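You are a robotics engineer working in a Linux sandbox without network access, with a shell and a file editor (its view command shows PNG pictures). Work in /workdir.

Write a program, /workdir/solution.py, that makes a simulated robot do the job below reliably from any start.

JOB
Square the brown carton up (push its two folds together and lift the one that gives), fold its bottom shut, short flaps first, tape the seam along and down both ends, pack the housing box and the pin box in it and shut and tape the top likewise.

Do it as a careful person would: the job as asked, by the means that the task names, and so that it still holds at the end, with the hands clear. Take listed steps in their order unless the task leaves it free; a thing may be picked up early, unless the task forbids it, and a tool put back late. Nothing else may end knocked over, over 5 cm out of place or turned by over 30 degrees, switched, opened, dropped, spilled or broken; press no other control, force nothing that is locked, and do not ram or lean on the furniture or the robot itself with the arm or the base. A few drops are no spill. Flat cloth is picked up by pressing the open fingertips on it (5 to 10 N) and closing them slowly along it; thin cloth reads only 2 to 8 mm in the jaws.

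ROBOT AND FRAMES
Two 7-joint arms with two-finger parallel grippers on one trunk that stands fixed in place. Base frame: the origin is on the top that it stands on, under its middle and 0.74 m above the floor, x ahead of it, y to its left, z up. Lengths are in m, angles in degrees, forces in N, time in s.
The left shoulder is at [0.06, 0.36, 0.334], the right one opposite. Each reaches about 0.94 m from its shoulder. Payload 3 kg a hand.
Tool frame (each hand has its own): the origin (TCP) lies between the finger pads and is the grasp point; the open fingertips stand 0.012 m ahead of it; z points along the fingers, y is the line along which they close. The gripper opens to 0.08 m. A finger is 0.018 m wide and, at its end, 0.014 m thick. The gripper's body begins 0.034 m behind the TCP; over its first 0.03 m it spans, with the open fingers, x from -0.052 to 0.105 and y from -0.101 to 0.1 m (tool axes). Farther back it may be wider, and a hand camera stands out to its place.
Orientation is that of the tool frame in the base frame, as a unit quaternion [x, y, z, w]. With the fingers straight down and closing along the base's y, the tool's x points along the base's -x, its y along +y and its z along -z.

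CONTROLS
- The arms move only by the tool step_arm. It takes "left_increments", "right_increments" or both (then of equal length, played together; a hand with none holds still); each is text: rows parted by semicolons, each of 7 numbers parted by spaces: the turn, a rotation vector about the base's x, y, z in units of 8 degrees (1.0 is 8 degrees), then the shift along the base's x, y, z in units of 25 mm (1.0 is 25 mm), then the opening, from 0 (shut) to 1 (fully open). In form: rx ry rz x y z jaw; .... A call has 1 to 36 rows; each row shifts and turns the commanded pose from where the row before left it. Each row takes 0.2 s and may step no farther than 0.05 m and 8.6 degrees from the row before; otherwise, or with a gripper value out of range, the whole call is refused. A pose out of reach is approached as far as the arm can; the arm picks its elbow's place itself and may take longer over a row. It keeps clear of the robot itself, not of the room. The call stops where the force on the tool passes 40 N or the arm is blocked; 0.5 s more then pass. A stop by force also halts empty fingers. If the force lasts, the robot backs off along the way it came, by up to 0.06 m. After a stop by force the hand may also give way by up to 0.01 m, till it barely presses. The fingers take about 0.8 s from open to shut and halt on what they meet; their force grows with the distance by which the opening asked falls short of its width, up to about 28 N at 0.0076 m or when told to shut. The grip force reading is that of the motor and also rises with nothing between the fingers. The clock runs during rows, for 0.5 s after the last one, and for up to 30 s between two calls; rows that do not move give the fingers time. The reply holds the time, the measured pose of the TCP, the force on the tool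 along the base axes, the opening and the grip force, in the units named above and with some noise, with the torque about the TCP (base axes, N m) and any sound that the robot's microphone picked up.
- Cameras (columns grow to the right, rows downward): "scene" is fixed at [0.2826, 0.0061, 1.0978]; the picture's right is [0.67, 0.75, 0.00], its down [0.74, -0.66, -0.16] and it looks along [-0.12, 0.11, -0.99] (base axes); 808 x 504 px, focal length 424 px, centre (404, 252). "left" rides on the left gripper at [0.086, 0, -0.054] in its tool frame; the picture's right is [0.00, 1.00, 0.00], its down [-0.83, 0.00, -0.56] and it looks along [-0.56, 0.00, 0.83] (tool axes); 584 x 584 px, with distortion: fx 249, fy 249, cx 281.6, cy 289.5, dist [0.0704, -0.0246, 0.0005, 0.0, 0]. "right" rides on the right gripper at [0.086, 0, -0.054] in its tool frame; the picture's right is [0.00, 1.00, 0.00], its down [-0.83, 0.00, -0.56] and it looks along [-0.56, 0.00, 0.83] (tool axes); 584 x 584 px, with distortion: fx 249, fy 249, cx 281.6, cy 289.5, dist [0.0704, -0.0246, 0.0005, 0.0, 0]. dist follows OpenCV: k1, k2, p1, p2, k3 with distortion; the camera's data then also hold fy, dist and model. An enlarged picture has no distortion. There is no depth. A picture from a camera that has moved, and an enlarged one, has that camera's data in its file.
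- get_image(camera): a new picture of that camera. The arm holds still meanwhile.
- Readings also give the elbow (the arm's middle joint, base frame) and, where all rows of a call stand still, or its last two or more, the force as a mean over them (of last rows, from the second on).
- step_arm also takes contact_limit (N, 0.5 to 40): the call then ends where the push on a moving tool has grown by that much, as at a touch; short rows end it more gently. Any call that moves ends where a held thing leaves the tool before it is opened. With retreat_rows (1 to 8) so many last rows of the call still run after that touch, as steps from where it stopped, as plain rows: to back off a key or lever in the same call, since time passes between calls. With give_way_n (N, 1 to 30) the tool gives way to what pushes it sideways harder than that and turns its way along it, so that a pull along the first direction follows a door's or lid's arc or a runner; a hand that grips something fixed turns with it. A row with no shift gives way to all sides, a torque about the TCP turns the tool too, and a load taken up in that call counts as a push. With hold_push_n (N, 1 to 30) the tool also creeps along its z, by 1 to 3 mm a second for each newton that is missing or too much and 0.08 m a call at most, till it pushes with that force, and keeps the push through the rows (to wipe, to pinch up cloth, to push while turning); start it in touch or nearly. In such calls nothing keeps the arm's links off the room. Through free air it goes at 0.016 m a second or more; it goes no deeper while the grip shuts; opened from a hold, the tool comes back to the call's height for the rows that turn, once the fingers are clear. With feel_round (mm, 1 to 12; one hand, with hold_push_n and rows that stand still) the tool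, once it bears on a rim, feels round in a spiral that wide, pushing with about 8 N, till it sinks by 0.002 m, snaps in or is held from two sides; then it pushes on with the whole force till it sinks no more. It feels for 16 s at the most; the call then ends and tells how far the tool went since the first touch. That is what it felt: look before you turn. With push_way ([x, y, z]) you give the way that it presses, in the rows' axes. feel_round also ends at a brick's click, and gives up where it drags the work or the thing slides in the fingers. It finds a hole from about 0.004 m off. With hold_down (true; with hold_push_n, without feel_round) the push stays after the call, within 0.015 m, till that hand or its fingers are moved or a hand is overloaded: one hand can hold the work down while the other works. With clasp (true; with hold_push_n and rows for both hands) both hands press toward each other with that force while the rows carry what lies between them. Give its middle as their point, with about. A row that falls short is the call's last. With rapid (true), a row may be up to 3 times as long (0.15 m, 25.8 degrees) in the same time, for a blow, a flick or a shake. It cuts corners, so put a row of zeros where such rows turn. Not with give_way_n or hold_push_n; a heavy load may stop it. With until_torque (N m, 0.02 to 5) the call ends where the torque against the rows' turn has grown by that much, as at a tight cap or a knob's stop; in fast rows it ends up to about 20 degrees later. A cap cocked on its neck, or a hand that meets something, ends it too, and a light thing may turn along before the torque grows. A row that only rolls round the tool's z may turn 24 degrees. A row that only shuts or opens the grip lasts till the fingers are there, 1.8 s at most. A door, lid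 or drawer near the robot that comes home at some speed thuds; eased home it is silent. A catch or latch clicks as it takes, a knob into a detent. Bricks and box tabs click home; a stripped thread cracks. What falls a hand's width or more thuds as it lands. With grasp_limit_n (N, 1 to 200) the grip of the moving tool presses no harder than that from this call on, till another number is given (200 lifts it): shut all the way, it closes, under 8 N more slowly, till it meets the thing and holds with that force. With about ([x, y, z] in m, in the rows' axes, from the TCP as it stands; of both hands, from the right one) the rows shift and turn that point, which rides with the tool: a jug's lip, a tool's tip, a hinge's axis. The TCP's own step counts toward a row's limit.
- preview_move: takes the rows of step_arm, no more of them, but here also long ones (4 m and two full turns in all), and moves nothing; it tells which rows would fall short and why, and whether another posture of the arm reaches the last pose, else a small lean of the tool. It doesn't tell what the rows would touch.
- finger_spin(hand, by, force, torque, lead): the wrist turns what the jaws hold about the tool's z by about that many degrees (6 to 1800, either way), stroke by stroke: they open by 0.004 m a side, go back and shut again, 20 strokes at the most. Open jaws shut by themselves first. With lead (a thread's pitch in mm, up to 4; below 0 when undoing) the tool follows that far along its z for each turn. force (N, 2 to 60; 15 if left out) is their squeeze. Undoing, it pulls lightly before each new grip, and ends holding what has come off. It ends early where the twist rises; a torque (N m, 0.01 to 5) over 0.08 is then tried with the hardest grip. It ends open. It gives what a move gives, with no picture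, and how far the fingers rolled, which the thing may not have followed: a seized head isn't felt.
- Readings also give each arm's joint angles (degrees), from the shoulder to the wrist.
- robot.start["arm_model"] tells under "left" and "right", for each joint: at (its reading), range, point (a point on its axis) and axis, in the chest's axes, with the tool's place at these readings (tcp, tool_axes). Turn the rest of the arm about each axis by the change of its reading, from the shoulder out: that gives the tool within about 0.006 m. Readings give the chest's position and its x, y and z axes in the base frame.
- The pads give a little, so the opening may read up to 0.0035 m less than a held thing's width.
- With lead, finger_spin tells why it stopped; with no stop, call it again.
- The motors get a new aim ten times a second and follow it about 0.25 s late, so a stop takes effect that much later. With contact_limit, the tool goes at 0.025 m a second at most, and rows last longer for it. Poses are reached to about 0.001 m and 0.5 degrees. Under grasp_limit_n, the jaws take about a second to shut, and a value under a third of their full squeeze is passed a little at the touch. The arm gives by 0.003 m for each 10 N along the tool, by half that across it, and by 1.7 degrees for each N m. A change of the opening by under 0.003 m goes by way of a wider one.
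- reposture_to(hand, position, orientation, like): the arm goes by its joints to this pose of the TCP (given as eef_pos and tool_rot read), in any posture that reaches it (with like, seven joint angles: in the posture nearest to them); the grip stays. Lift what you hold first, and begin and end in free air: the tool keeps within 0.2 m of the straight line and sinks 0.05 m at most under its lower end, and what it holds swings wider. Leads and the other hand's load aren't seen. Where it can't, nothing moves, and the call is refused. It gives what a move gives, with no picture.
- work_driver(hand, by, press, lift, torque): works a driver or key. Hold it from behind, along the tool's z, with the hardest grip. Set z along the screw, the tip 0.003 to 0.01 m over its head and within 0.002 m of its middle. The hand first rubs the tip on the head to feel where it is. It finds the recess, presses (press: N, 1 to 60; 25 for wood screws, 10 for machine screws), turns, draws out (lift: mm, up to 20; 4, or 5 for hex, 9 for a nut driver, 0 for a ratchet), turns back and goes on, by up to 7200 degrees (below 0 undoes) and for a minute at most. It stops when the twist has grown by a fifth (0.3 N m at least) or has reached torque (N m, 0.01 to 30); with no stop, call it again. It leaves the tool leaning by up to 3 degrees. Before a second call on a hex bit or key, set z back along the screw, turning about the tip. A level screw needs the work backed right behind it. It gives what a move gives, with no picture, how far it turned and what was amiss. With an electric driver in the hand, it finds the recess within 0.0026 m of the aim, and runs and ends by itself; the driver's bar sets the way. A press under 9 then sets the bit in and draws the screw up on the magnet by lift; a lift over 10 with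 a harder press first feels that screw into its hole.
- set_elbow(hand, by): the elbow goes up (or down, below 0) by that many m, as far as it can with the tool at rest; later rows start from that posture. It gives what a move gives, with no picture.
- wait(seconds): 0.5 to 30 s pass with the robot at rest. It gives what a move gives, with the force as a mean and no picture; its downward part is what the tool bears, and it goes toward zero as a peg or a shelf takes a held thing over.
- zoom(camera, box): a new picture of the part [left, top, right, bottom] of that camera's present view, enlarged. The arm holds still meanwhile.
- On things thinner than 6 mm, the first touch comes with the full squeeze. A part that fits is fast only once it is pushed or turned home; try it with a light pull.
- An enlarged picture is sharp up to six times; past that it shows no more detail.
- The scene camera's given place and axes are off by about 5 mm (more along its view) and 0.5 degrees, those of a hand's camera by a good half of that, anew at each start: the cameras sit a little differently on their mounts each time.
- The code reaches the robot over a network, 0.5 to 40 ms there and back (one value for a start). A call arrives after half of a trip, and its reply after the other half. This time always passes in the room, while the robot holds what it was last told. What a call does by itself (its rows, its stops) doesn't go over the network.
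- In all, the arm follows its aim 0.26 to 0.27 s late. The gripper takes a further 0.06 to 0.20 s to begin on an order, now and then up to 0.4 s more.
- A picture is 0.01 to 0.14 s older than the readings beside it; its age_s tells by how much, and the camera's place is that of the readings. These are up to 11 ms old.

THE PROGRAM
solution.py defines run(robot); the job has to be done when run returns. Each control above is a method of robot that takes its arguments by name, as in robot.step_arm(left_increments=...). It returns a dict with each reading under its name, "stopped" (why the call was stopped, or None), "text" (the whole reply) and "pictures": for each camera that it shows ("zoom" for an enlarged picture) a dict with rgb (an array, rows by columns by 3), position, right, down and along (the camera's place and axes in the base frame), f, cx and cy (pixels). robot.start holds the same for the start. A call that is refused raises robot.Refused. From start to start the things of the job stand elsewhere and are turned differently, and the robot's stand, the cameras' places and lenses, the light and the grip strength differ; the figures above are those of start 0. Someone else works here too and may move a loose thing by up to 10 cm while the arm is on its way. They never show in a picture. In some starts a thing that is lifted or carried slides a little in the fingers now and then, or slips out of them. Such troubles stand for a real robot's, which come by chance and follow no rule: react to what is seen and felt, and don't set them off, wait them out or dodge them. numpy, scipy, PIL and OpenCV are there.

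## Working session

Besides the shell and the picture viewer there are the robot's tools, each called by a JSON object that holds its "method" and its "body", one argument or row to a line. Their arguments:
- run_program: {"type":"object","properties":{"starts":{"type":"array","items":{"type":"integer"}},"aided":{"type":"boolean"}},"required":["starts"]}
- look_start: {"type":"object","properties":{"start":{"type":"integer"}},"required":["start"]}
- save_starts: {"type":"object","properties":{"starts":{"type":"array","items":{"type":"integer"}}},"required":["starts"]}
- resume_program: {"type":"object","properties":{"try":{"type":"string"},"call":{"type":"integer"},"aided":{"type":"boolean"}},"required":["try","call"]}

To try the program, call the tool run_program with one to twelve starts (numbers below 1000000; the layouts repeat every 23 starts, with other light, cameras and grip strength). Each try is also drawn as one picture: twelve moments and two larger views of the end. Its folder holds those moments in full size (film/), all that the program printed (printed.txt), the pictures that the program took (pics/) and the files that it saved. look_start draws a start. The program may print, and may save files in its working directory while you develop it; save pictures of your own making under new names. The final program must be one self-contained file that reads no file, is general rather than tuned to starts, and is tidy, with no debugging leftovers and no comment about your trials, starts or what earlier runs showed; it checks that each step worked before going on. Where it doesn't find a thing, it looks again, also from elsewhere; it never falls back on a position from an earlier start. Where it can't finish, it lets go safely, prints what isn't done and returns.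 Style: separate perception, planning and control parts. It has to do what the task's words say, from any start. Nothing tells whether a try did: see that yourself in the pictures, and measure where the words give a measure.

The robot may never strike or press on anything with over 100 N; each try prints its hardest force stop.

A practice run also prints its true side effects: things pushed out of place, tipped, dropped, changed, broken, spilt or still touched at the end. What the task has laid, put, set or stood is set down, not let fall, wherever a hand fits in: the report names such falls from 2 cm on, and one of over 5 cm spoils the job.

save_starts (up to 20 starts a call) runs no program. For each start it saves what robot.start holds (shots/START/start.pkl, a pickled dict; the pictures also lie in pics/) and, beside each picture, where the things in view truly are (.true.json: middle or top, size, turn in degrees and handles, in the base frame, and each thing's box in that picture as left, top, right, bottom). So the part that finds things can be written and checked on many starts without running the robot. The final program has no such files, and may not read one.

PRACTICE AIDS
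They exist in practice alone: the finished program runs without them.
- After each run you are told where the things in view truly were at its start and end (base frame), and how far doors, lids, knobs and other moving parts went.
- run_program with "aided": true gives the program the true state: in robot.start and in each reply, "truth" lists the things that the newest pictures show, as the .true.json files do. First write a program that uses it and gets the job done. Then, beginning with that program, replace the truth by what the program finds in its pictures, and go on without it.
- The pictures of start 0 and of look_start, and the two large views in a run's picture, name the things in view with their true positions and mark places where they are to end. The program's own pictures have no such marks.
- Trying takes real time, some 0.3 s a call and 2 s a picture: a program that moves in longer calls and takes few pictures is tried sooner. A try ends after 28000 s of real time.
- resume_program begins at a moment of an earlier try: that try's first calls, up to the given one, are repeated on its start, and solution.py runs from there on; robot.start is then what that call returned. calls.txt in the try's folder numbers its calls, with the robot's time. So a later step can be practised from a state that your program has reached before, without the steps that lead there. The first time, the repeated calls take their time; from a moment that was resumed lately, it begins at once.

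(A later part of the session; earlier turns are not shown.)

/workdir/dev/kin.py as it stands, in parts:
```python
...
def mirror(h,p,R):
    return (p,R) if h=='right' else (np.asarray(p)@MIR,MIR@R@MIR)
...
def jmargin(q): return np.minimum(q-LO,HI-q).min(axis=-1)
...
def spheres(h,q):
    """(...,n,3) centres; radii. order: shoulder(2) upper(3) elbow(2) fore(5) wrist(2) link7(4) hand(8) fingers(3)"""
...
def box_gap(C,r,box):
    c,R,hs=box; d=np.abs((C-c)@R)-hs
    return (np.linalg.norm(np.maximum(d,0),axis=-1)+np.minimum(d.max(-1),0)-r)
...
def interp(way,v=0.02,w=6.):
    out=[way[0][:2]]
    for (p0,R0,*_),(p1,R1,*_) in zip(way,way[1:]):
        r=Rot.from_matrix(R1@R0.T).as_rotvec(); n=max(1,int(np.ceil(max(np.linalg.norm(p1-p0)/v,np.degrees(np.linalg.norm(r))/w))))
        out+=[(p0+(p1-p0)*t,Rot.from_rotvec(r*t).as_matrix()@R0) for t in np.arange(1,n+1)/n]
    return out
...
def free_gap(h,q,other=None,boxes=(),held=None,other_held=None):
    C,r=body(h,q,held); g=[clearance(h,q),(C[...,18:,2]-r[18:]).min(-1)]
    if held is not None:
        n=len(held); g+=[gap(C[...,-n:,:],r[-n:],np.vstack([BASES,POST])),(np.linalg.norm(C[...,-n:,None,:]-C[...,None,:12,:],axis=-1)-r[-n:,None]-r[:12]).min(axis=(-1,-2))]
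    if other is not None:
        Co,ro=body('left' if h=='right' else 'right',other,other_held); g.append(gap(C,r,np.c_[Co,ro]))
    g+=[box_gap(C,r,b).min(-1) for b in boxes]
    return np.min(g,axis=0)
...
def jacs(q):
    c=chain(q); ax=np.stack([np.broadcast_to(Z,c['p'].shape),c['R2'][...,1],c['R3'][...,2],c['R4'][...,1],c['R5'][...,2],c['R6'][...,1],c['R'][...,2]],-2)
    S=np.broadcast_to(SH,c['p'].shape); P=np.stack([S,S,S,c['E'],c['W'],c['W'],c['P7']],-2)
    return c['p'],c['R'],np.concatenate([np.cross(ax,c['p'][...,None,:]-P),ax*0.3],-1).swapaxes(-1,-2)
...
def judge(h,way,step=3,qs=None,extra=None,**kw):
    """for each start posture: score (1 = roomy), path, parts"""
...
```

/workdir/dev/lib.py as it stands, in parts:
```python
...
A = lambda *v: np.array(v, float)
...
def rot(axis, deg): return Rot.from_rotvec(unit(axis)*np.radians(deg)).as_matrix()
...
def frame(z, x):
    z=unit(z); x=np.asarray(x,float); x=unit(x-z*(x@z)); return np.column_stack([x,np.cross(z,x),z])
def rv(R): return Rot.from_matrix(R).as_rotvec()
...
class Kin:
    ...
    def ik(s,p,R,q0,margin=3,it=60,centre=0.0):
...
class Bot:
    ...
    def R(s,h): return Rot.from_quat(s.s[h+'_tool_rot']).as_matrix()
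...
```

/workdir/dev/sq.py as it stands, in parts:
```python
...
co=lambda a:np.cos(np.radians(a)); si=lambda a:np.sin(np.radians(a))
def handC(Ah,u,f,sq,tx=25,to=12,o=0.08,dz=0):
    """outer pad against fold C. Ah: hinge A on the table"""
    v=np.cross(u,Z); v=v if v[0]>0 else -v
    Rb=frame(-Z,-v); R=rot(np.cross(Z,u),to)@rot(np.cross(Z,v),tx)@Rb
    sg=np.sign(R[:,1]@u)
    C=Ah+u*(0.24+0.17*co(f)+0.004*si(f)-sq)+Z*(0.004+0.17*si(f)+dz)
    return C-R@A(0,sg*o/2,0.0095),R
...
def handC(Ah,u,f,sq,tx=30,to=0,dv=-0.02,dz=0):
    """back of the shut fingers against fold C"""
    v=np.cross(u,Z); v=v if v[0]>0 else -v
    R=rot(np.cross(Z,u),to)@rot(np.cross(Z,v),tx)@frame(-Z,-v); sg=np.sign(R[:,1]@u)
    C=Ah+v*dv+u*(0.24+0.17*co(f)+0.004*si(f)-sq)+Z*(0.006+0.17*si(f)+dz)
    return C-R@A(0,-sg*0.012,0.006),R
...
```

```bash
cd /workdir; cat runs/026_start0/printed.txt | cut -c1-400; tail -30 runs/026_start0/calls.txt | cut -c1-250; ls runs/026_start0 runs/026_start0/film; cat dev/film.py dev/sheet.py
```

```text
[1]  l p [0.2737 0.0429 0.1819] F [ 2.4  9.2 12.2] T [0.04, 0.07, -0.06] o 0.0 21.8 q [84, 4, -22, 137, -12, 71, -17]  
[2] A away l F[2.  1.8 6.9] e[-1. -2. -1.] q[84, 4, -22, 137, -12, 71, -17] r F[-0.9  0.1 -0.1] e[-199.    7.  -32.] q[26, 11, -18, 166, -134, -5, 57] 
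     C:[0.24, -0.097, 0.002],88.0,0 fBf:-0.0 ftf:0.0 kBf:0.0 ktf:0.0 kw:93.5 lBf:0.4 ltf:0.3 lw:86.5 rBf:-0.0 rtf:-0.0 rw:86.5
95 [0.3 7.  5.6] [0.04, 0.05, -0.03]
105 [0.9 2.9 0.6] [0.07, 0.01, -0.02]
     C:[0.241, -0.067, 0.011],87.0,5 fBf:-0.0 ftf:0.0 kBf:0.0 ktf:0.0 kw:69.2 lBf:1.2 ltf:0.3 lw:110.8 rBf:-0.0 rtf:-0.0 rw:110.8
115 [-1.3  5.6  5.9] [0.12, 0.1, -0.09]
125 [-1.3  8.1  8.7] [-0.34, 0.1, -0.16]
130 [0.5 5.9 6.6] [-0.26, 0.06, 0.0]
     C:[0.244, -0.051, 0.033],87.0,15 fBf:-0.0 ftf:0.4 kBf:-0.6 ktf:0.0 kw:45.0 lBf:1.0 ltf:0.3 lw:135.0 rBf:-0.0 rtf:-0.0 rw:135.0
120 [-1.   5.7  4.9] [-0.19, 0.06, -0.08]
110 [1.  3.1 0.6] [0.02, -0.02, -0.06]
100 [-0.1  0.1  3.3] [0.0, 0.06, -0.02]
     C:[0.242, -0.064, 0.014],88.0,6 fBf:-0.0 ftf:0.4 kBf:-0.4 ktf:0.0 kw:65.2 lBf:1.0 ltf:0.3 lw:114.8 rBf:-0.0 rtf:-0.0 rw:114.8
95 [-1.7 -1.5  8.6] [-0.04, 0.08, 0.01]
90 [-2.8 -1.3 12.1] [-0.07, 0.17, 0.0]
     C:[0.242, -0.065, 0.002],88.0,0 fBf:-0.0 ftf:0.4 kBf:-0.4 ktf:0.0 kw:80.7 lBf:1.0 ltf:0.2 lw:99.3 rBf:-0.0 rtf:-0.0 rw:99.3
     C:[0.242, -0.065, 0.002],88.0,0 fBf:-0.0 ftf:0.4 kBf:-0.4 ktf:0.0 kw:90.0 lBf:1.0 ltf:0.2 lw:90.0 rBf:-0.0 rtf:-0.0 rw:90.0
     C:[0.242, -0.065, 0.002],88.0,0 fBf:-0.0 ftf:0.4 kBf:-0.4 ktf:0.0 kw:90.0 lBf:1.0 ltf:0.2 lw:90.0 rBf:-0.0 rtf:-0.0 rw:90.0
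     C:[0.242, -0.065, 0.002],88.0,0 fBf:-0.0 ftf:0.4 kBf:-0.4 ktf:0.0 kw:90.0 lBf:1.0 ltf:0.2 lw:90.0 rBf:-0.0 rtf:-0.0 rw:90.0
56 109.7 s step_arm
57 109.7 s get_image
58 112.2 s step_arm
59 114.8 s step_arm
60 114.8 s get_image
61 117.1 s step_arm
62 117.1 s get_image
63 118.1 s wait
64 119.0 s step_arm
65 119.0 s get_image
66 121.2 s step_arm
67 122.6 s step_arm
68 122.6 s get_image
69 124.6 s step_arm
70 126.2 s step_arm
71 127.6 s step_arm
72 127.6 s get_image
73 129.1 s step_arm
74 130.6 s step_arm
75 132.9 s step_arm
76 132.9 s get_image
77 134.6 s step_arm
78 136.3 s step_arm
79 136.3 s get_image
80 138.9 s step_arm
81 138.9 s get_image
82 149.4 s wait
83 149.4 s get_image
84 179.9 s wait
85 179.9 s get_image
runs/026_start0:
calls.txt
film
film.png
pics
printed.txt
solution.py

runs/026_start0/film:
00_69s.png
01_80s.png
02_87s.png
03_98s.png
04_112s.png
05_119s.png
06_123s.png
07_133s.png
08_139s.png
09_149s.png
10_180s.png
11_180s.png
import sys,glob,cv2,numpy as np,os
runs=sorted(glob.glob('/workdir/runs/*'),key=lambda s:int(os.path.basename(s).split('_')[0]))
run=runs[-1] if sys.argv[1]=='.' else [r for r in runs if int(os.path.basename(r).split('_')[0])==int(sys.argv[1])][0]
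fs=sorted(glob.glob(run+'/film/*.png')); idx=[int(x) for x in sys.argv[2].split(',')] if len(sys.argv)>2 else range(len(fs))
ims=[]
for i in idx:
    im=cv2.imread(fs[i]); im=cv2.resize(im,(520,324) if len(idx)>4 else (700,437),interpolation=cv2.INTER_AREA); g=np.percentile(im,98); im=np.clip(im*(235/max(g,120)),0,255).astype(np.uint8); cv2.putText(im,os.path.basename(fs[i]),(4,16),0,0.5,(0,255,255),1); ims.append(im)
c=3 if len(idx)>4 else 2
while len(ims)%c: ims.append(ims[0]*0)
cv2.imwrite('/workdir/view/a.png',np.vstack([np.hstack(ims[i:i+c]) for i in range(0,len(ims),c)]))
"""sheet.py run [first [last]] [-c cols] [-h height] : contact sheet of a run's pictures -> view/a.png"""
import sys,glob,cv2,numpy as np,os
a=sys.argv[1:]; cols=3; H=420
if '-c' in a: i=a.index('-c'); cols=int(a[i+1]); del a[i:i+2]
if '-h' in a: i=a.index('-h'); H=int(a[i+1]); del a[i:i+2]
pat=''
if '-n' in a: i=a.index('-n'); pat=a[i+1]; del a[i:i+2]
runs=sorted(glob.glob('/workdir/runs/*'),key=lambda s:int(os.path.basename(s).split('_')[0]))
run=runs[-1] if (not a or a[0]=='.') else [r for r in runs if int(os.path.basename(r).split('_')[0])==int(a[0])][0]
fs=sorted(glob.glob(run+'/pics/*.png')); num=lambda f:int(os.path.basename(f).split('_')[0])
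if len(a)>1 and ',' in a[1]: fs=[f for f in fs if num(f) in [int(x) for x in a[1].split(',') if x]]
else: fs=[f for f in fs if (int(a[1]) if len(a)>1 else 1)<=num(f)<=(int(a[2]) if len(a)>2 else 9999)]
fs=[f for f in fs if pat in os.path.basename(f)]
ims=[]
for f in fs:
    im=cv2.imread(f); im=cv2.resize(im,(int(im.shape[1]*H/im.shape[0]),H),interpolation=cv2.INTER_AREA)
    g=np.percentile(im,98); im=np.clip(im*(235/max(g,120)),0,255).astype(np.uint8)
    cv2.putText(im,os.path.basename(f)[:-4],(4,16),0,0.5,(0,255,255),1); ims.append(im)
rows=[np.hstack(ims[i:i+cols]) for i in range(0,len(ims),cols)]; W=max(r.shape[1] for r in rows)
cv2.imwrite('/workdir/view/a.png',np.vstack([np.pad(r,((0,0),(0,W-r.shape[1]),(0,0))) for r in rows])); print(run,len(fs))
```

View /workdir/start0/pics/000_scene.png

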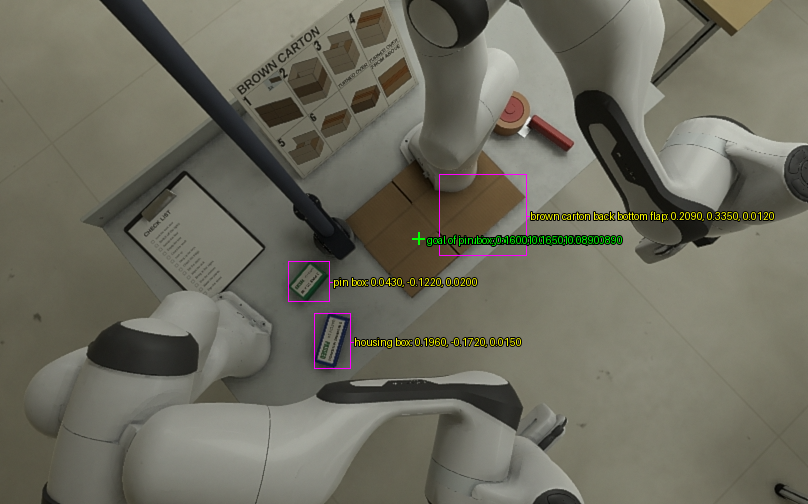

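```bash
cd /workdir; python dev/film.py 26 4,6,7,11; cat shots/0/pics/000_scene.true.json | head -c 5000
```

```text
{"time_s": 0.0, "things": [{"name": "housing box", "centre": [0.196, -0.172, 0.015], "size": [0.125, 0.054, 0.03], "yaw": -57.0, "tilt": 0, "foot_top_z": [0.0, 0.03], "box": [314, 313, 350, 368]}, {"name": "brown carton inside", "top": [0.16, 0.165, 0.089], "size": [0.228, 0.158], "yaw": 90.0}, {"name": "pin box", "centre": [0.043, -0.122, 0.02], "size": [0.085, 0.056, 0.04], "yaw": -80.0, "tilt": 0, "foot_top_z": [0.0, 0.04], "box": [288, 261, 329, 301]}, {"name": "brown carton back bottom flap", "centre": [0.209, 0.335, 0.012], "handles": [[0.244, 0.374, 0.012]], "moves": "turns", "axis": [0.0, 1.0, 0.0], "pivot": [0.166, 0.335, 0.012], "now": 0.0, "shut_open": [90.0, 0.0], "box": [439, 174, 526, 255]}]}
```

View /workdir/view/a.png

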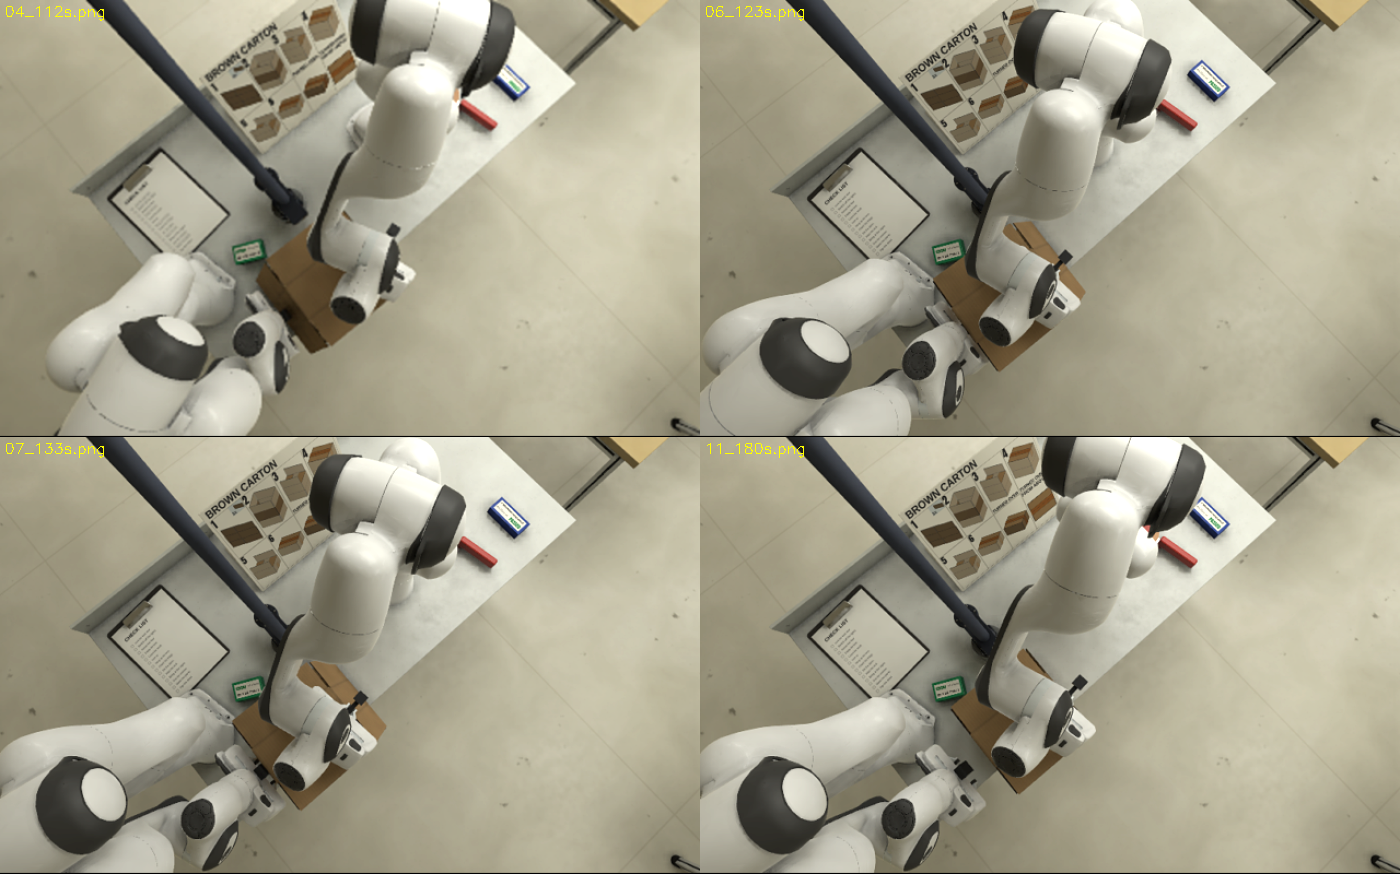

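```bash
cd /workdir
cat > dev/t.py <<'E'
from sq import *
LEAF=(A(0.345+0.07+0.02,0,0.132-0.01),rot(Y,28),A(0.022,0.6,0.15))
def clasp(P,w,t,flip=False):
    """right hand. w: angle of the wrist's lean in xz (0=+x, 90=up); t tilt; small box towards wall unless flip"""
    d=A(co(w),0,si(w)); z=Y*co(t)-d*si(t); R=frame(z,d if flip else -d)
    return P-R@A((0.009 if flip else -0.009)*min(1,t/10),0,0.012),R
def best(p,R,boxes):
    qs=kin.ik('right',p,R,kin.Q7[::2],2)
    if not len(qs): return -1
    sv=np.linalg.svd(kin.jacs(qs)[2],compute_uv=False)[...,-1]
    sc=np.min([kin.jmargin(qs)/20,kin.free_gap('right',qs,boxes=boxes)/0.03,(sv-0.005)/0.025],axis=0)
    return sc.max()
if __name__=='__main__':
  for x,z in((0.2,0.089),(0.24,0.089),(0.2,0.135),(0.24,0.135),(0.2,0.07),(0.24,0.07)):
   for boxes in ([],[LEAF]):
    print(x,z,len(boxes))
    for t in (15,30,45,55):
        print('  t',t,' '.join(f'{best(*clasp(A(x,-0.124,z),w,t),boxes):5.1f}' for w in range(-30,181,15)))
E
cd dev; python t.py
```

```text
0.2 0.089 0
  t 15  -0.3  -0.5  -0.4  -0.3   0.1   0.1  -0.0  -0.1  -0.2  -0.1   0.1  -0.3  -1.6  -2.5  -2.4
  t 30  -0.6  -0.6  -0.4  -0.1   0.4   0.4   0.8   0.5   0.5   0.1  -0.9  -1.7  -2.2  -2.9  -1.0
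  t 45  -1.5  -0.8  -0.4   0.1   0.6   0.3   0.7   0.6   0.0  -1.0  -1.0  -1.0  -1.9  -1.8  -2.7
  t 55  -2.0  -0.9  -0.4   0.2   0.8   0.5   0.5   0.7  -0.0  -1.0  -1.0  -1.0  -0.6  -0.3  -1.8
0.2 0.089 1
  t 15  -0.3  -0.5  -0.4  -0.3   0.1   0.1  -0.0  -0.1  -0.2  -0.1   0.1  -0.3  -1.6  -2.5  -2.4
  t 30  -0.6  -0.6  -0.4  -0.1   0.4   0.4   0.8   0.5   0.5   0.1  -0.9  -1.7  -2.2  -2.9  -1.0
  t 45  -1.7  -1.6  -1.1  -0.2   0.6   0.3   0.7   0.6   0.0  -1.0  -1.0  -1.0  -1.9  -1.8  -2.7
  t 55  -2.0  -1.9  -2.0  -0.9   0.5   0.5   0.5   0.7  -0.0  -1.0  -1.0  -1.0  -0.6  -0.3  -1.8
0.24 0.089 0
  t 15  -0.3  -0.5  -0.4  -0.3   0.1   0.4   0.1  -0.1  -0.2  -0.1   0.1   0.2   0.1  -0.3  -0.4
  t 30  -0.6  -0.6  -0.4  -0.1   0.4   0.4   0.6   0.7   0.7   0.6   0.4  -0.4  -1.0  -1.6  -1.7
  t 45  -1.5  -0.8  -0.4   0.1   0.7   0.6   0.4   0.9   0.6   0.0  -1.0  -1.0  -1.7  -2.0  -2.0
  t 55  -2.0  -0.9  -0.4   0.2   0.8   0.8   0.4   0.9   0.6   0.1  -1.0  -1.0  -0.9  -0.8  -1.9
0.24 0.089 1
  t 15  -0.3  -0.5  -0.4  -0.3   0.1   0.4   0.1  -0.1  -0.2  -0.1   0.1   0.2   0.1  -0.3  -0.4
  t 30  -1.1  -1.0  -0.6  -0.1   0.4   0.4   0.5   0.7   0.6   0.6   0.4  -0.4  -1.0  -1.6  -1.7
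  t 45  -1.8  -1.7  -2.2  -1.4  -0.2   0.6   0.3   0.9   0.6   0.0  -1.0  -1.0  -1.7  -2.0  -2.0
  t 55  -2.0  -2.2  -2.0  -2.1  -0.7   0.6   0.4   0.9   0.6   0.1  -1.0  -1.0  -0.9  -0.8  -1.9
0.2 0.135 0
  t 15   0.3   0.2   0.1  -0.2   0.1   0.3   0.4   0.7   0.6   0.5   0.2  -0.2  -0.4  -0.7  -2.4
  t 30   0.9   0.8   0.6   0.4   0.1   0.3   0.7   0.5   0.0  -0.5  -1.0  -1.0  -2.3  -2.4  -2.9
  t 45   0.0   0.8   1.1   0.8   0.4   0.1   0.5   0.5  -0.7  -1.0  -1.0  -1.0  -1.0  -1.6  -2.2
  t 55  -0.5   0.7   1.1   1.1   0.7   0.3   0.3   0.6  -0.1  -1.0  -1.0  -1.0  -1.0  -0.2  -0.7
0.2 0.135 1
  t 15   0.3   0.2   0.1  -0.2   0.1   0.3   0.4   0.7   0.6   0.5   0.2  -0.2  -0.4  -0.7  -2.4
  t 30   0.6   0.6   0.6   0.4   0.1   0.3   0.7   0.5   0.0  -0.5  -1.0  -1.0  -2.3  -2.4  -2.9
  t 45  -1.0  -0.9  -0.3   0.5   0.4   0.1   0.5   0.5  -0.7  -1.0  -1.0  -1.0  -1.0  -1.6  -2.2
  t 55  -2.0  -1.9  -1.2  -0.2   0.7   0.3   0.3   0.6  -0.1  -1.0  -1.0  -1.0  -1.0  -0.2  -0.7
0.24 0.135 0
  t 15   0.5   0.5   0.4   0.3   0.2   0.3   0.5   0.6   0.6   0.6   0.6   0.4   0.2  -1.9  -2.1
  t 30   0.9   0.9   0.9   0.7   0.5   0.2   0.5   0.8   0.6   0.3  -0.0  -0.2  -1.0  -1.3  -1.0
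  t 45   0.0   0.8   1.1   1.1   0.8   0.4   0.3   0.8   0.5  -0.7  -1.0  -1.0  -1.0  -1.9  -1.0
  t 55  -0.5   0.7   1.1   1.4   1.1   0.7   0.3   0.6   0.6   0.1  -1.0  -1.0  -1.0  -0.8  -2.0
0.24 0.135 1
  t 15   0.5   0.5   0.4   0.3   0.2   0.3   0.5   0.6   0.5   0.6   0.6   0.4   0.2  -1.9  -2.1
  t 30  -0.4  -0.3   0.1   0.6   0.5   0.2   0.5   0.8   0.6   0.3  -0.0  -0.2  -1.0  -1.3  -1.0
  t 45  -2.2  -2.1  -1.5  -0.6   0.6   0.4   0.3   0.8   0.5  -0.7  -1.0  -1.0  -1.0  -1.9  -1.0
  t 55  -1.9  -1.8  -2.1  -1.4   0.0   0.7   0.3   0.6   0.6   0.1  -1.0  -1.0  -1.0  -0.8  -2.0
0.2 0.07 0
  t 15  -1.0  -1.1  -1.1  -0.9  -0.6  -0.1  -0.5  -0.8  -0.9  -0.8  -0.5  -0.4  -0.6  -1.0  -1.2
  t 30  -1.3  -1.3  -1.1  -0.7  -0.2   0.3   0.3   0.1   0.0   0.1  -0.8  -1.5  -2.5  -2.7  -3.1
  t 45  -2.1  -1.4  -1.1  -0.6   0.1   0.4   0.8   0.7   0.4  -1.0  -1.0  -1.9  -1.6  -1.8  -2.2
  t 55  -2.6  -1.5  -1.1  -0.5   0.2   0.5   0.6   0.7   0.2  -1.0  -1.0  -1.0  -0.5  -0.6  -1.3
0.2 0.07 1
  t 15  -1.0  -1.1  -1.1  -0.9  -0.6  -0.1  -0.5  -0.8  -0.9  -0.8  -0.5  -0.4  -0.6  -1.0  -1.2
  t 30  -1.3  -1.3  -1.1  -0.7  -0.2   0.3   0.3   0.1   0.0   0.1  -0.8  -1.5  -2.5  -2.7  -3.1
  t 45  -2.1  -1.9  -1.4  -0.6   0.1   0.4   0.8   0.7   0.4  -1.0  -1.0  -1.9  -1.6  -1.8  -2.2
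  t 55  -2.6  -1.6  -2.3  -1.2   0.2   0.5   0.6   0.7   0.2  -1.0  -1.0  -1.0  -0.5  -0.6  -1.3
0.24 0.07 0
  t 15  -1.0  -1.1  -1.1  -0.9  -0.6  -0.1  -0.5  -0.8  -0.9  -0.8  -0.5  -0.1  -0.6  -0.9  -1.1
  t 30  -1.3  -1.3  -1.1  -0.7  -0.2   0.3   0.3   0.1   0.0   0.1   0.3  -0.3  -1.2  -1.5  -2.0
  t 45  -2.1  -1.4  -1.1  -0.6   0.1   0.6   0.5   1.0   0.6   0.3  -1.0  -1.1  -1.5  -2.1  -2.3
  t 55  -2.6  -1.5  -1.1  -0.5   0.2   0.8   0.5   1.0   0.6   0.2  -1.0  -1.0  -0.8  -0.9  -1.1
0.24 0.07 1
  t 15  -1.0  -1.1  -1.1  -0.9  -0.6  -0.1  -0.5  -0.8  -0.9  -0.8  -0.5  -0.1  -0.6  -0.9  -1.1
  t 30  -1.4  -1.3  -1.1  -0.7  -0.2   0.3   0.3   0.1   0.0   0.1   0.3  -0.3  -1.2  -1.5  -2.0
  t 45  -2.1  -2.0  -2.0  -1.7  -0.5   0.4   0.4   1.0   0.6   0.3  -1.0  -1.1  -1.5  -2.1  -2.3
  t 55  -2.6  -1.9  -2.3  -2.1  -1.0   0.3   0.5   1.0   0.6   0.2  -1.0  -1.0  -0.8  -0.9  -1.1
```

```bash
cd /workdir; cat > dev/cl.py <<'E'
from sq import *
LEAF=(A(0.345+0.07+0.02,0,0.132-0.01),rot(Y,28),A(0.022,0.6,0.15))
def clasp(P,w,t):
    """right hand. w: angle in xz (0=+x, 90=up) of the tool's -x; t>0 leans the wrist that way, t<0 towards the camera"""
    d=A(co(w),0,si(w)); R=frame(Y*co(t)-d*si(t),-d)
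    return P-R@A(-0.009*np.clip(t/8,-1,1),0,0.012),R
def mir(w): return kin.mirror('left',w[0],w[1])+tuple(w[2:])
def turn_way(c0,c1,psi,w0,ts,off,mid,n=8,half=0.124):
    """carton centre c0->c1 via mid, turning psi (+x -> +z positive). returns right-hand way and carton poses"""
    way=[];car=[]
    keys=[(c0,0,ts[0])]+[(mid[0]+(mid[1]-mid[0])*s,psi*s,ts[1]+(ts[2]-ts[1])*s) for s in np.linspace(0,1,n+1)]+[(c1,psi,ts[3])]
    for c,a,t in keys:
        Rc=rot(-Y,a); way.append(clasp(c+Rc@off-Y*half,w0+a,t)); car.append((c,Rc))
    return way,car
def score(way,car,hs,boxes,qs=None,step=4):
    poses=kin.interp(way,0.008,2.5); cp=kin.interp(car,1,1000)
    idx=[0]
    cs=[car[0]]
    for (a,b),(ca,cb) in zip(zip(way,way[1:]),zip(car,car[1:])):
        n=len(kin.interp([a,b],0.008,2.5))-1; r=rv(cb[1]@ca[1].T)
        cs+=[(ca[0]+(cb[0]-ca[0])*s,Rot.from_rotvec(r*s).as_matrix()@ca[1]) for s in np.arange(1,n+1)/n]
    cs=cs[::2]; Cc=np.array([c[0] for c in cs]); Rc=np.array([c[1] for c in cs])
    def extra(S):
        C,r=kin.spheres('right',S); d=np.abs(np.einsum('nmki,mij->nmkj',C[:,:,:18]-Cc[None,:,None],Rc))-hs
        g=(np.linalg.norm(np.maximum(d,0),axis=-1)+np.minimum(d.max(-1),0)-r[:18]).min((1,2))/0.02
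        hand=(C[:,:,18:,2]-r[18:]).min((1,2))/0.015
        return np.c_[g,hand]
    return kin.judge('right',way,step=step,qs=qs,extra=extra,boxes=boxes)
def search(f,x0,sig,lo,hi,it=300,seed=0,secs=100):
    import time; t0=time.time(); rg=np.random.default_rng(seed); x=np.array(x0,float); s=f(x)
    for i in range(it):
        y=np.clip(x+np.array(sig)*rg.normal(size=len(x))*(rg.uniform(size=len(x))<0.4)*rg.choice([0.3,1]),lo,hi); t=f(y)
        if t>=s: x,s=y,t
        if time.time()-t0>secs: break
    return x,s,i
E
cat > dev/t.py <<'E'
from cl import *
import sys
fam=sys.argv[1]
def mk(v):
    w0,t0,t1,t2,t3,ox,oz,xa,za,xb,zb,x0=v
    return turn_way(A(x0,0,0.089),A(0.2,0,0.135),90 if fam=='A' else -90,w0,(t0,t1,t2,t3),A(ox,0,oz),(A(xa,0,za),A(xb,0,zb)),n=4)
def f(v,say=False):
    o=score(*mk(v),A(0.135,0.124,0.089),[] if fam=='A' else [LEAF],step=6)
    if say: print(kin.say(o))
    return -9 if not o else o[0][0]+0.03*np.minimum(o[0][2],1).mean()
for seed,w0 in enumerate((0,-15,15) if fam=='A' else (60,75,90)):
    x,s,i=search(f,[w0,30,30,30,30,0,0.03 if fam=='A' else 0,0.28,0.22,0.28,0.22,0.21],[10,8,8,8,8,.01,.015,.03,.04,.03,.04,.01],[-60,0,-25,-25,0,-.02,-.045,.23,.18,.23,.18,0.2],[130,38,38,38,38,.02,.045,.4 if fam=='A' else .28,.45,.4 if fam=='A' else .28,.45,0.25 if fam=='A' else 0.205],it=1000,seed=seed,secs=60)
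    print(fam,x.round(3).tolist(),round(s,2),i); f(x,True)
E
cd dev; export OMP_NUM_THREADS=1; (python t.py A > /tmp/a.txt &  python t.py B > /tmp/b.txt; wait); cat /tmp/a.txt /tmp/b.txt
```

```text
A [-9.087, 35.99, 33.795, 14.202, 38.0, -0.02, 0.016, 0.359, 0.326, 0.368, 0.181, 0.248] -0.13 967
-0.14 [-0.1  0.2  0.7  1.1  3.1 -0.1] [-54, 51, 48, 156, 36, 63, -63] -> [-75, 42, 100, 177, 120, 10, -183]
A [-49.26, 3.145, 17.809, 4.294, 0.0, -0.02, -0.009, 0.23, 0.182, 0.384, 0.248, 0.22] 0.09 999
0.07 [0.1 0.7 3.7 1.4 4.  0.1] [154, -40, -158, 167, 84, 75, -63] -> [151, -27, -152, 173, 90, 77, -147]
A [10.299, 34.753, 16.364, 2.202, 0.0, -0.02, 0.006, 0.271, 0.232, 0.394, 0.18, 0.2] 0.02 999
-0.00 [-0.   0.8  3.6  1.4  3.3  0. ] [-20, 26, 30, 164, 64, 70, -99] -> [-28, 28, 26, 174, 90, 78, -209]
B [42.063, 38.0, 26.18, 28.117, 17.103, 0.02, -0.009, 0.276, 0.191, 0.23, 0.236, 0.205] 0.49 999
0.46 [0.5 0.5 3.7 1.5 3.1 1.6] [50, 14, -28, 164, 82, 73, -123] -> [38, 40, -25, 163, 86, 119, -65]
B [47.564, 32.64, 20.233, 37.854, 19.188, 0.02, -0.025, 0.28, 0.195, 0.279, 0.34, 0.2] 0.43 999
0.40 [0.4 0.4 2.7 1.5 3.1 0.6] [62, 22, -38, 165, 93, 80, -135] -> [49, 45, -31, 163, 87, 126, -73]
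B [65.23, 38.0, 29.907, -2.026, 0.0, -0.02, -0.032, 0.23, 0.294, 0.23, 0.194, 0.2] 0.14 999
0.12 [0.1 0.2 1.9 1.4 3.1 0.4] [120, -66, -113, 164, 117, -6, -195] -> [81, -96, -139, 161, 151, -22, -176]
```

```bash
cd /workdir; cat > dev/t.py <<'E'
from cl import *
def best(p,R,boxes,q=False):
    qs=kin.ik('right',p,R,kin.Q7[::2],2)
    if not len(qs): return -1
    sv=np.linalg.svd(kin.jacs(qs)[2],compute_uv=False)[...,-1]
    sc=np.min([kin.jmargin(qs)/20,kin.free_gap('right',qs,boxes=boxes)/0.03,(sv-0.005)/0.025],axis=0)
    return (sc.max(),qs[sc.argmax()]) if q else sc.max()
print('t=0, w=-90 (camera up)')
for x in (0.2,0.25):
  for y in (-0.124,-0.07,-0.024,0.01):
    print(x,y,' '.join(f'{best(*clasp(A(x,y,z),-90,0),[LEAF]):5.1f}' for z in (0.07,0.089,0.11,0.135,0.16,0.19,0.22,0.26,0.3)), best(*clasp(A(x,y,0.135),-90,0),[LEAF],True)[1].round())
for y in (-0.07,-0.024,0.01):
  for x,z in((0.2,0.089),(0.2,0.135),(0.25,0.19)):
    print(x,y,z)
    for t in (15,25,38):
        print('  t',t,' '.join(f'{best(*clasp(A(x,y,z),w,t),[LEAF]):5.1f}' for w in range(-30,181,15)))
E
cd dev; python t.py
```

```text
t=0, w=-90 (camera up)
0.2 -0.124   0.3   0.2  -1.4  -1.5   0.1   0.2   0.2  -0.0  -0.7 [  99.  -90. -152.  154. -159.  -23. -171.]
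0.2 -0.07   0.3   0.4   0.2  -2.2  -1.8  -0.6   0.1   0.0  -0.7 [ -74.   97.   22.  158. -129.  -15. -207.]
0.2 -0.024   0.3   0.7   0.6   0.5   0.4   0.4   0.4   0.4  -0.1 [-65.  86.  60. 164. 106.  16. -43.]
0.2 0.01   0.3   0.8   0.7   0.7   0.6   0.6   0.6   0.5   0.4 [-53.  82.  62. 160. 115.  25. -47.]
0.25 -0.124   0.3   0.4   0.3   0.2   0.2   0.5   0.5   0.6   0.5 [ 16.  17. -10. 171.  96.  94.  -7.]
0.25 -0.07   0.3   0.6   0.5   0.3   0.2   0.3   0.4   0.5   0.5 [-40.  29.  51. 168. 100.  69. -11.]
0.25 -0.024   0.3   0.7   0.6   0.6   0.6   0.5   0.5   0.6   0.6 [-63.  80.  65. 161.  98.  20. -27.]
0.25 0.01   0.3   0.8   0.8   0.7   0.7   0.8   0.7   0.7   0.8 [-47.  64.  65. 158. 109.  38. -27.]
0.2 -0.07 0.089
  t 15  -0.3  -0.5  -0.4  -0.3   0.1   0.3   0.1  -0.1  -0.2  -0.1   0.1  -0.2  -0.5  -0.6  -0.8
  t 25  -0.5  -0.6  -0.4  -0.1   0.3   0.3   0.6   0.4   0.4   0.4  -0.1  -0.5  -1.2  -1.5  -1.5
  t 38  -1.1  -0.8  -0.4  -0.0   0.6   0.4   1.0   0.7   0.5   0.1  -1.0  -0.6  -0.7  -1.0  -1.0
0.2 -0.07 0.135
  t 15   0.3   0.3   0.2   0.1   0.2   0.4   0.5   0.6   0.6   0.5   0.4   0.0  -0.2  -0.5  -0.7
  t 25   0.6   0.6   0.5   0.3   0.5   0.8   0.8   0.6   0.4   0.3   0.1  -0.6  -1.1  -1.1  -1.5
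  t 38  -0.2  -0.1   0.4   0.6   0.4   0.5   0.9   0.6   0.1  -1.0  -1.0  -1.0  -0.8  -0.8  -0.9
0.25 -0.07 0.19
  t 15   0.3   0.3   0.2   0.3   0.5   0.7   0.9   0.8   0.7   0.6   0.5   0.5   0.5   0.4   0.3
  t 25   0.7   0.6   0.6   0.4   0.3   0.4   0.8   0.8   0.6   0.4  -0.1  -0.3   0.1   0.1  -0.1
  t 38  -0.8  -0.7  -0.2   0.5   0.7   0.4   0.4   0.9   0.7   0.3  -1.0  -1.0  -1.0  -1.0  -1.0
0.2 -0.024 0.089
  t 15  -0.3  -0.5  -0.4  -0.3   0.1   0.5   0.1  -0.1  -0.2  -0.1   0.1   0.5   0.1  -0.3  -0.4
  t 25  -0.5  -0.6  -0.4  -0.1   0.3   0.7   0.6   0.4   0.4   0.4   0.5   0.5   0.0  -0.2  -0.4
  t 38  -1.1  -0.8  -0.4  -0.0   0.6   0.6   1.2   0.9   0.6   0.2  -1.0   0.2   0.6  -0.0  -0.4
0.2 -0.024 0.135
  t 15   0.5   0.4   0.4   0.4   0.4   0.7   0.6   0.5   0.7   0.6   0.6   0.5   0.5   0.4   0.2
  t 25   0.7   0.7   0.6   0.5   0.7   0.9   0.8   0.6   0.3   0.4   0.2   0.3   0.2   0.1  -0.2
  t 38  -0.2  -0.1   0.4   0.8   0.6   0.7   1.1   0.8   0.5   0.2  -1.0  -1.0   0.3   0.5   0.2
0.25 -0.024 0.19
  t 15   0.5   0.5   0.5   0.6   0.8   0.8   0.8   0.6   0.5   0.7   0.6   0.5   0.6   0.5   0.5
  t 25   0.8   0.8   0.7   0.6   0.5   0.7   1.1   0.9   0.7   0.5   0.4   0.2   0.2   0.3   0.3
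  t 38  -0.8  -0.7  -0.2   0.5   0.8   0.6   0.6   1.1   0.8   0.5   0.3  -1.0  -1.0   0.2   0.3
0.2 0.01 0.089
  t 15  -0.3  -0.5  -0.4  -0.3   0.1   0.5   0.1  -0.1  -0.2  -0.1   0.1   0.5   0.1  -0.3  -0.4
  t 25  -0.5  -0.6  -0.4  -0.1   0.3   0.8   0.6   0.4   0.4   0.4   0.5   0.6   0.3  -0.1  -0.4
  t 38  -1.1  -0.8  -0.4  -0.0   0.6   0.9   1.2   1.0   0.7  -1.0  -1.0  -1.0   0.6  -0.0  -0.4
0.2 0.01 0.135
  t 15   0.7   0.6   0.6   0.7   0.8   0.9   0.8   0.6   0.7   0.7   0.7   0.6   0.6   0.5   0.5
  t 25   0.9   0.9   0.7   0.7   0.7   1.0   0.9   0.7   0.5   0.3   0.2   0.2   0.4   0.4   0.5
  t 38  -0.2  -0.1   0.4   1.0   0.8   0.8   1.2   0.9   0.7   0.3  -1.0  -1.0   0.5   0.7   0.3
0.25 0.01 0.19
  t 15   0.6   0.6   0.6   0.7   0.6   0.9   1.0   0.8   0.6   0.6   0.7   0.6   0.6   0.6   0.6
  t 25   0.9   0.9   0.8   0.8   0.7   0.8   1.2   1.0   0.8   0.5   0.3   0.1   0.1   0.4   0.4
  t 38  -0.8  -0.7  -0.2   0.5   0.9   0.7   0.8   1.2   1.0   0.7   0.4  -1.0  -1.0   0.4   0.5
```

```bash
cd /workdir; cat >> dev/cl.py <<'E'
def pivot(P,w,t,roll):
    """right hand, shut; the corner nearest to the wall (normal +y into the carton) sits at P"""
    d=A(co(w),0,si(w)); R=frame(Y*co(t)-d*si(t),-d)@rot(Z,roll); n=R.T@Y
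    return P-R@A(0.009*np.clip(n[0]*20,-1,1),0.014*np.clip(n[1]*20,-1,1),0.012),R
BODY=np.array([[x,y,z] for x in(-.03,.03) for y in (-.1,.1) for z in (-.036,)]+[[-0.052,y,-0.04] for y in(-.02,.02)]+[[0.105,y,-0.036] for y in (-.02,.02)])
E
cat > dev/t.py <<'E'
from cl import *
import sys
yw=-float(sys.argv[1])
res=[]
for w in (0,15,30,45,60,75,90):
  for t in (25,35,45,55):
    for roll in (-20,-10,10,20,90,-90,170,-170,45,-45):
        way=[pivot(A(x,yw,z),w,t,roll) for x,z in ((0.2,0.089),(0.24,0.18),(0.2,0.135),(0.24,0.19),(0.2,0.07))]
        p,R=way[-1]; B=p+BODY@R.T; wall=(yw-B[:,1]).min(); tab=B[:,2].min()
        if wall<0.003 or tab<0.008: continue
        o=kin.judge('right',way,step=6)
        if o: res.append((o[0][0],w,t,roll,round(wall,3),round(tab,3),kin.say(o)))
for r in sorted(res,key=lambda r:-r[0])[:12]: print(yw,*r[1:])
E
cd dev; export OMP_NUM_THREADS=1; (python t.py 0.19 > /tmp/a.txt &  python t.py 0.235 > /tmp/b.txt; wait); cat /tmp/a.txt /tmp/b.txt
```

```text
-0.19 90 25 -170 0.003 0.032 0.36 [0.4 0.8 3.9 1.4] [-94, 78, 57, 161, 139, -20, -75] -> [-93, 80, 54, 159, 136, -19, -76]
-0.19 0 25 90 0.007 0.018 0.27 [0.6 0.3 3.7 1.5] [71, 65, -54, 157, 80, 139, -27] -> [68, 67, -50, 155, 82, 138, -28]
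-0.19 15 25 90 0.007 0.017 0.22 [0.2 0.3 3.2 1.5] [29, 29, -28, 164, 69, 93, -27] -> [29, 34, -27, 161, 71, 94, -30]
-0.19 75 25 170 0.003 0.035 0.17 [0.2 0.3 4.4 1.4] [-91, 77, 55, 160, 143, -24, -87] -> [-90, 79, 51, 158, 141, -23, -88]
-0.19 75 25 -170 0.003 0.011 0.10 [0.1 0.6 4.4 1.5] [-90, 80, 57, 157, 141, -25, -63] -> [-88, 82, 54, 154, 139, -25, -64]
-0.19 90 25 170 0.003 0.032 0.10 [0.2 0.1 3.  1.4] [-99, 79, 57, 166, 129, -21, -87] -> [-97, 80, 53, 164, 127, -20, -88]
-0.19 75 45 -10 0.006 0.02 0.02 [0.  0.2 3.9 1.5] [-77, 56, 73, 165, 145, -15, 117] -> [-73, 56, 68, 164, 142, -13, 117]
-0.19 60 25 170 0.003 0.023 -0.09 [-0.1  0.4  5.   1.5] [-88, 81, 55, 156, 146, -29, -75] -> [-87, 82, 52, 154, 144, -29, -76]
-0.19 75 45 10 0.006 0.019 -0.12 [-0.1  0.8  3.   1.5] [-76, 62, 76, 164, 131, -19, -207] -> [-73, 61, 71, 163, 128, -17, -207]
-0.19 90 45 10 0.006 0.02 -0.24 [-0.1 -0.2  1.2  1.1] [100, -48, -138, 169, -142, -5, 21] -> [101, -53, -142, 168, -142, -2, 17]
-0.19 60 45 -10 0.006 0.018 -0.30 [-0.3  0.9  5.2  1.5] [110, -63, -114, 157, 152, -26, 117] -> [112, -64, -118, 156, 150, -25, 117]
-0.19 60 45 10 0.006 0.011 -0.62 [-0.6  1.1  4.1  1.5] [-49, 46, 35, 152, -153, -28, 69] -> [-47, 50, 32, 150, -154, -26, 68]
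-0.235 45 45 -10 0.006 0.018 0.05 [0.  0.5 2.8 1.4] [95, 44, -82, 171, 73, 102, -147] -> [88, 43, -74, 169, 76, 99, -149]
-0.235 90 45 10 0.006 0.02 -0.00 [ 0.  -0.   3.7  1.5] [87, -53, -106, 167, 144, -15, 117] -> [92, -54, -112, 166, 141, -12, 117]
-0.235 90 25 -170 0.003 0.032 -0.04 [-0.   0.1  4.9  1.4] [-102, 77, 55, 157, 145, -29, -87] -> [-100, 79, 52, 155, 143, -28, -88]
-0.235 75 45 10 0.006 0.019 -0.20 [-0.2  0.6  4.7  1.5] [98, -56, -115, 159, 153, -24, 117] -> [101, -58, -119, 158, 151, -22, 117]
-0.235 75 25 -170 0.003 0.011 -0.45 [-0.4 -0.   5.9  1.5] [-92, 73, 50, 152, 158, -31, -87] -> [-90, 76, 47, 150, 156, -30, -88]
```

```bash
cd /workdir; cat >> dev/cl.py <<'E'
def tool_at(P,rho,k,t,o=0.0):
    """right hand, tool -x towards rho, wrist leaning t towards rho+90k; P = middle of the fingertips' face when untilted"""
    d=A(co(rho),0,si(rho)); R0=frame(Y,-d); e=A(co(rho+90*k),0,si(rho+90*k)); T=rot(np.cross(Y,-e),t) if t else np.eye(3)
    edge=P+e*(0.009 if k%2==0 else 0.014+o/2)
    return edge+T@(P-Y*0.012-edge),T@R0
def turn2(c0,c1,psi,rho,k0,t0,k1,t1,off,v0,air,v1,o=0.0,half=0.124):
    keys=[(c0,0,k0,t0),(c0+Z*0.02,0,k0,t0),(v0[:3],0,k0,t0*v0[3]),(air,0,k0,0)]+[(air,psi*s,0,0) for s in (0.25,0.5,0.75,1)]+[(v1[:3],psi,k1,t1*v1[3]),(c1+Z*0.02,psi,k1,t1),(c1,psi,k1,t1)]
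    way=[];car=[]
    for c,a,k,t in keys:
        Rc=rot(-Y,a); way.append(tool_at(c+Rc@off-Y*half,rho+a,k,t,o)); car.append((c,Rc))
    return way,car
def carton_gap(car,hs,boxes):
    g=9
    for (c0,R0),(c1,R1) in zip(car[1:-1],car[2:-1]):
        for s in (0,.33,.66,1):
            R=Rot.from_rotvec(rv(R1@R0.T)*s).as_matrix()@R0; box=(c0+(c1-c0)*s,R,hs)
            g=min(g,kin.box_gap(kin.POST[:,:3],kin.POST[:,3]-0.01,box).min())
            V=box[0]+(np.array([[a,0,b] for a in(-1,0,1) for b in(-1,0,1)])*hs)@R.T
            g=min(g,V[:,2].min())
            for b in boxes: g=min(g,kin.box_gap(V,0,b).min()+0.01)
    return g
E
cat > dev/t.py <<'E'
from cl import *
import sys,itertools
def table_ok(z,w,t,k,boxes,x=0.2):
    p,R=tool_at(A(x,-0.124,z),w-90*k,k,t)
    qs=kin.ik('right',p,R,kin.Q7[::2],2)
    qs=qs[(qs[:,4]>0)&(qs[:,5]>30)] if len(qs) else qs
    if not len(qs): return -1
    sc=np.min([kin.jmargin(qs)/20,kin.free_gap('right',qs,boxes=boxes)/0.02],axis=0)
    return sc.max()
for x,z in ((0.2,0.089),(0.2,0.135),(0.2,0.07),(0.23,0.07),(0.23,0.089),(0.23,0.135)):
  for boxes in ([],[LEAF]):
    print(x,z,len(boxes))
    for k,t in ((0,38),(0,28),(1,26),(2,26),(3,26)):
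        print('  k',k,t,' '.join(f'{table_ok(z,w,t,k,boxes,x):5.1f}' for w in range(-15,91,15)))
E
cd dev; python t.py
```

```text
0.2 0.089 0
  k 0 38  -1.2  -0.6   0.1   0.5   0.2  -1.0  -1.0  -1.0
  k 0 28  -1.0  -0.6  -0.0   0.4   0.2  -1.0  -1.0  -1.0
  k 1 26   0.7   0.8   0.6   0.4   0.1  -1.0  -1.0  -1.0
  k 2 26  -1.0  -0.6  -0.1   0.3   0.1  -1.0  -1.0  -1.0
  k 3 26  -1.2  -0.9  -0.4   0.3  -1.0  -1.0  -1.0  -1.0
0.2 0.089 1
  k 0 38  -1.7  -0.9   0.1   0.5   0.2  -1.0  -1.0  -1.0
  k 0 28  -1.0  -0.6  -0.0   0.4   0.2  -1.0  -1.0  -1.0
  k 1 26   0.6   0.6   0.6   0.4   0.1  -1.0  -1.0  -1.0
  k 2 26  -1.0  -0.6  -0.1   0.3   0.1  -1.0  -1.0  -1.0
  k 3 26  -1.2  -0.9  -0.4   0.3  -1.0  -1.0  -1.0  -1.0
0.2 0.135 0
  k 0 38   1.1   1.0   0.6   0.3  -1.0  -1.0  -1.0  -1.0
  k 0 28   0.7   0.6   0.4   0.1  -1.0  -1.0  -1.0  -1.0
  k 1 26   0.7   0.5   0.3   0.1  -1.0  -1.0  -1.0  -1.0
  k 2 26   0.7   0.5   0.3  -1.0  -1.0  -1.0  -1.0  -1.0
  k 3 26   0.7   0.5   0.3   0.1  -1.0  -1.0  -1.0  -1.0
0.2 0.135 1
  k 0 38  -0.6   0.2   0.6   0.3  -1.0  -1.0  -1.0  -1.0
  k 0 28   0.6   0.6   0.4   0.1  -1.0  -1.0  -1.0  -1.0
  k 1 26   0.6   0.5   0.3   0.1  -1.0  -1.0  -1.0  -1.0
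  k 2 26   0.6   0.5   0.3  -1.0  -1.0  -1.0  -1.0  -1.0
  k 3 26   0.6   0.5   0.3   0.1  -1.0  -1.0  -1.0  -1.0
0.2 0.07 0
  k 0 38  -2.1  -1.6  -0.8   0.1   0.3  -1.0  -1.0  -1.0
  k 0 28  -2.0  -1.6  -1.0  -0.2   0.3  -1.0  -1.0  -1.0
  k 1 26  -0.3   0.5   0.7   0.5   0.3  -1.0  -1.0  -1.0
  k 2 26  -1.9  -1.6  -1.0  -0.3   0.2  -1.0  -1.0  -1.0
  k 3 26  -2.2  -1.9  -1.3  -0.5  -1.0  -1.0  -1.0  -1.0
0.2 0.07 1
  k 0 38  -2.1  -1.6  -0.8   0.1   0.3  -1.0  -1.0  -1.0
  k 0 28  -2.0  -1.6  -1.0  -0.2   0.3  -1.0  -1.0  -1.0
  k 1 26  -0.3   0.5   0.6   0.5   0.3  -1.0  -1.0  -1.0
  k 2 26  -1.9  -1.6  -1.0  -0.3   0.2  -1.0  -1.0  -1.0
  k 3 26  -2.2  -1.9  -1.3  -0.5  -1.0  -1.0  -1.0  -1.0
0.23 0.07 0
  k 0 38  -2.1  -1.6  -0.8   0.1   0.5   0.3   0.1  -1.0
  k 0 28  -2.0  -1.6  -1.0  -0.2   0.5   0.3   0.1   0.1
  k 1 26  -0.3   0.5   0.9   0.7   0.4   0.3   0.2   0.1
  k 2 26  -1.9  -1.6  -1.0  -0.3   0.4   0.3   0.2   0.1
  k 3 26  -2.2  -1.9  -1.3  -0.5  -0.7  -1.0   0.2   0.1
0.23 0.07 1
  k 0 38  -3.4  -2.7  -1.5   0.1   0.5   0.3   0.1  -1.0
  k 0 28  -2.0  -1.6  -1.0  -0.2   0.5   0.3   0.1   0.1
  k 1 26  -1.2  -0.6   0.2   0.6   0.4   0.3   0.2   0.1
  k 2 26  -1.9  -1.6  -1.0  -0.3   0.4   0.3   0.2   0.1
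  k 3 26  -2.2  -1.9  -1.3  -0.5  -0.7  -1.0   0.2   0.1
0.23 0.089 0
  k 0 38  -1.2  -0.6   0.1   0.8   0.5   0.2  -1.0  -1.0
  k 0 28  -1.0  -0.6  -0.0   0.6   0.3   0.2  -1.0  -1.0
  k 1 26   0.7   1.0   0.8   0.5   0.3   0.2  -1.0  -1.0
  k 2 26  -1.0  -0.6  -0.1   0.6   0.4   0.1  -1.0  -1.0
  k 3 26  -1.2  -0.9  -0.4   0.4   0.1  -1.0  -1.0  -1.0
0.23 0.089 1
  k 0 38  -3.0  -2.2  -1.0   0.6   0.5   0.2  -1.0  -1.0
  k 0 28  -1.1  -0.6  -0.0   0.6   0.3   0.2  -1.0  -1.0
  k 1 26  -0.7  -0.2   0.7   0.5   0.3   0.2  -1.0  -1.0
  k 2 26  -1.0  -0.6  -0.1   0.6   0.4   0.1  -1.0  -1.0
  k 3 26  -1.2  -0.9  -0.4   0.4   0.1  -1.0  -1.0  -1.0
0.23 0.135 0
  k 0 38   1.1   1.2   0.9   0.6   0.3  -1.0  -1.0  -1.0
  k 0 28   1.0   0.8   0.6   0.4   0.1  -1.0  -1.0  -1.0
  k 1 26   0.9   0.7   0.5   0.4   0.1  -1.0  -1.0  -1.0
  k 2 26   0.9   0.8   0.6   0.3   0.1  -1.0  -1.0  -1.0
  k 3 26   0.9   0.7   0.5   0.3  -1.0  -1.0  -1.0  -1.0
0.23 0.135 1
  k 0 38  -1.9  -1.2   0.1   0.6   0.3  -1.0  -1.0  -1.0
  k 0 28  -0.0   0.5   0.6   0.4   0.1  -1.0  -1.0  -1.0
  k 1 26   0.4   0.6   0.5   0.4   0.1  -1.0  -1.0  -1.0
  k 2 26   0.3   0.7   0.6   0.3   0.1  -1.0  -1.0  -1.0
  k 3 26   0.4   0.6   0.5   0.3  -1.0  -1.0  -1.0  -1.0
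```

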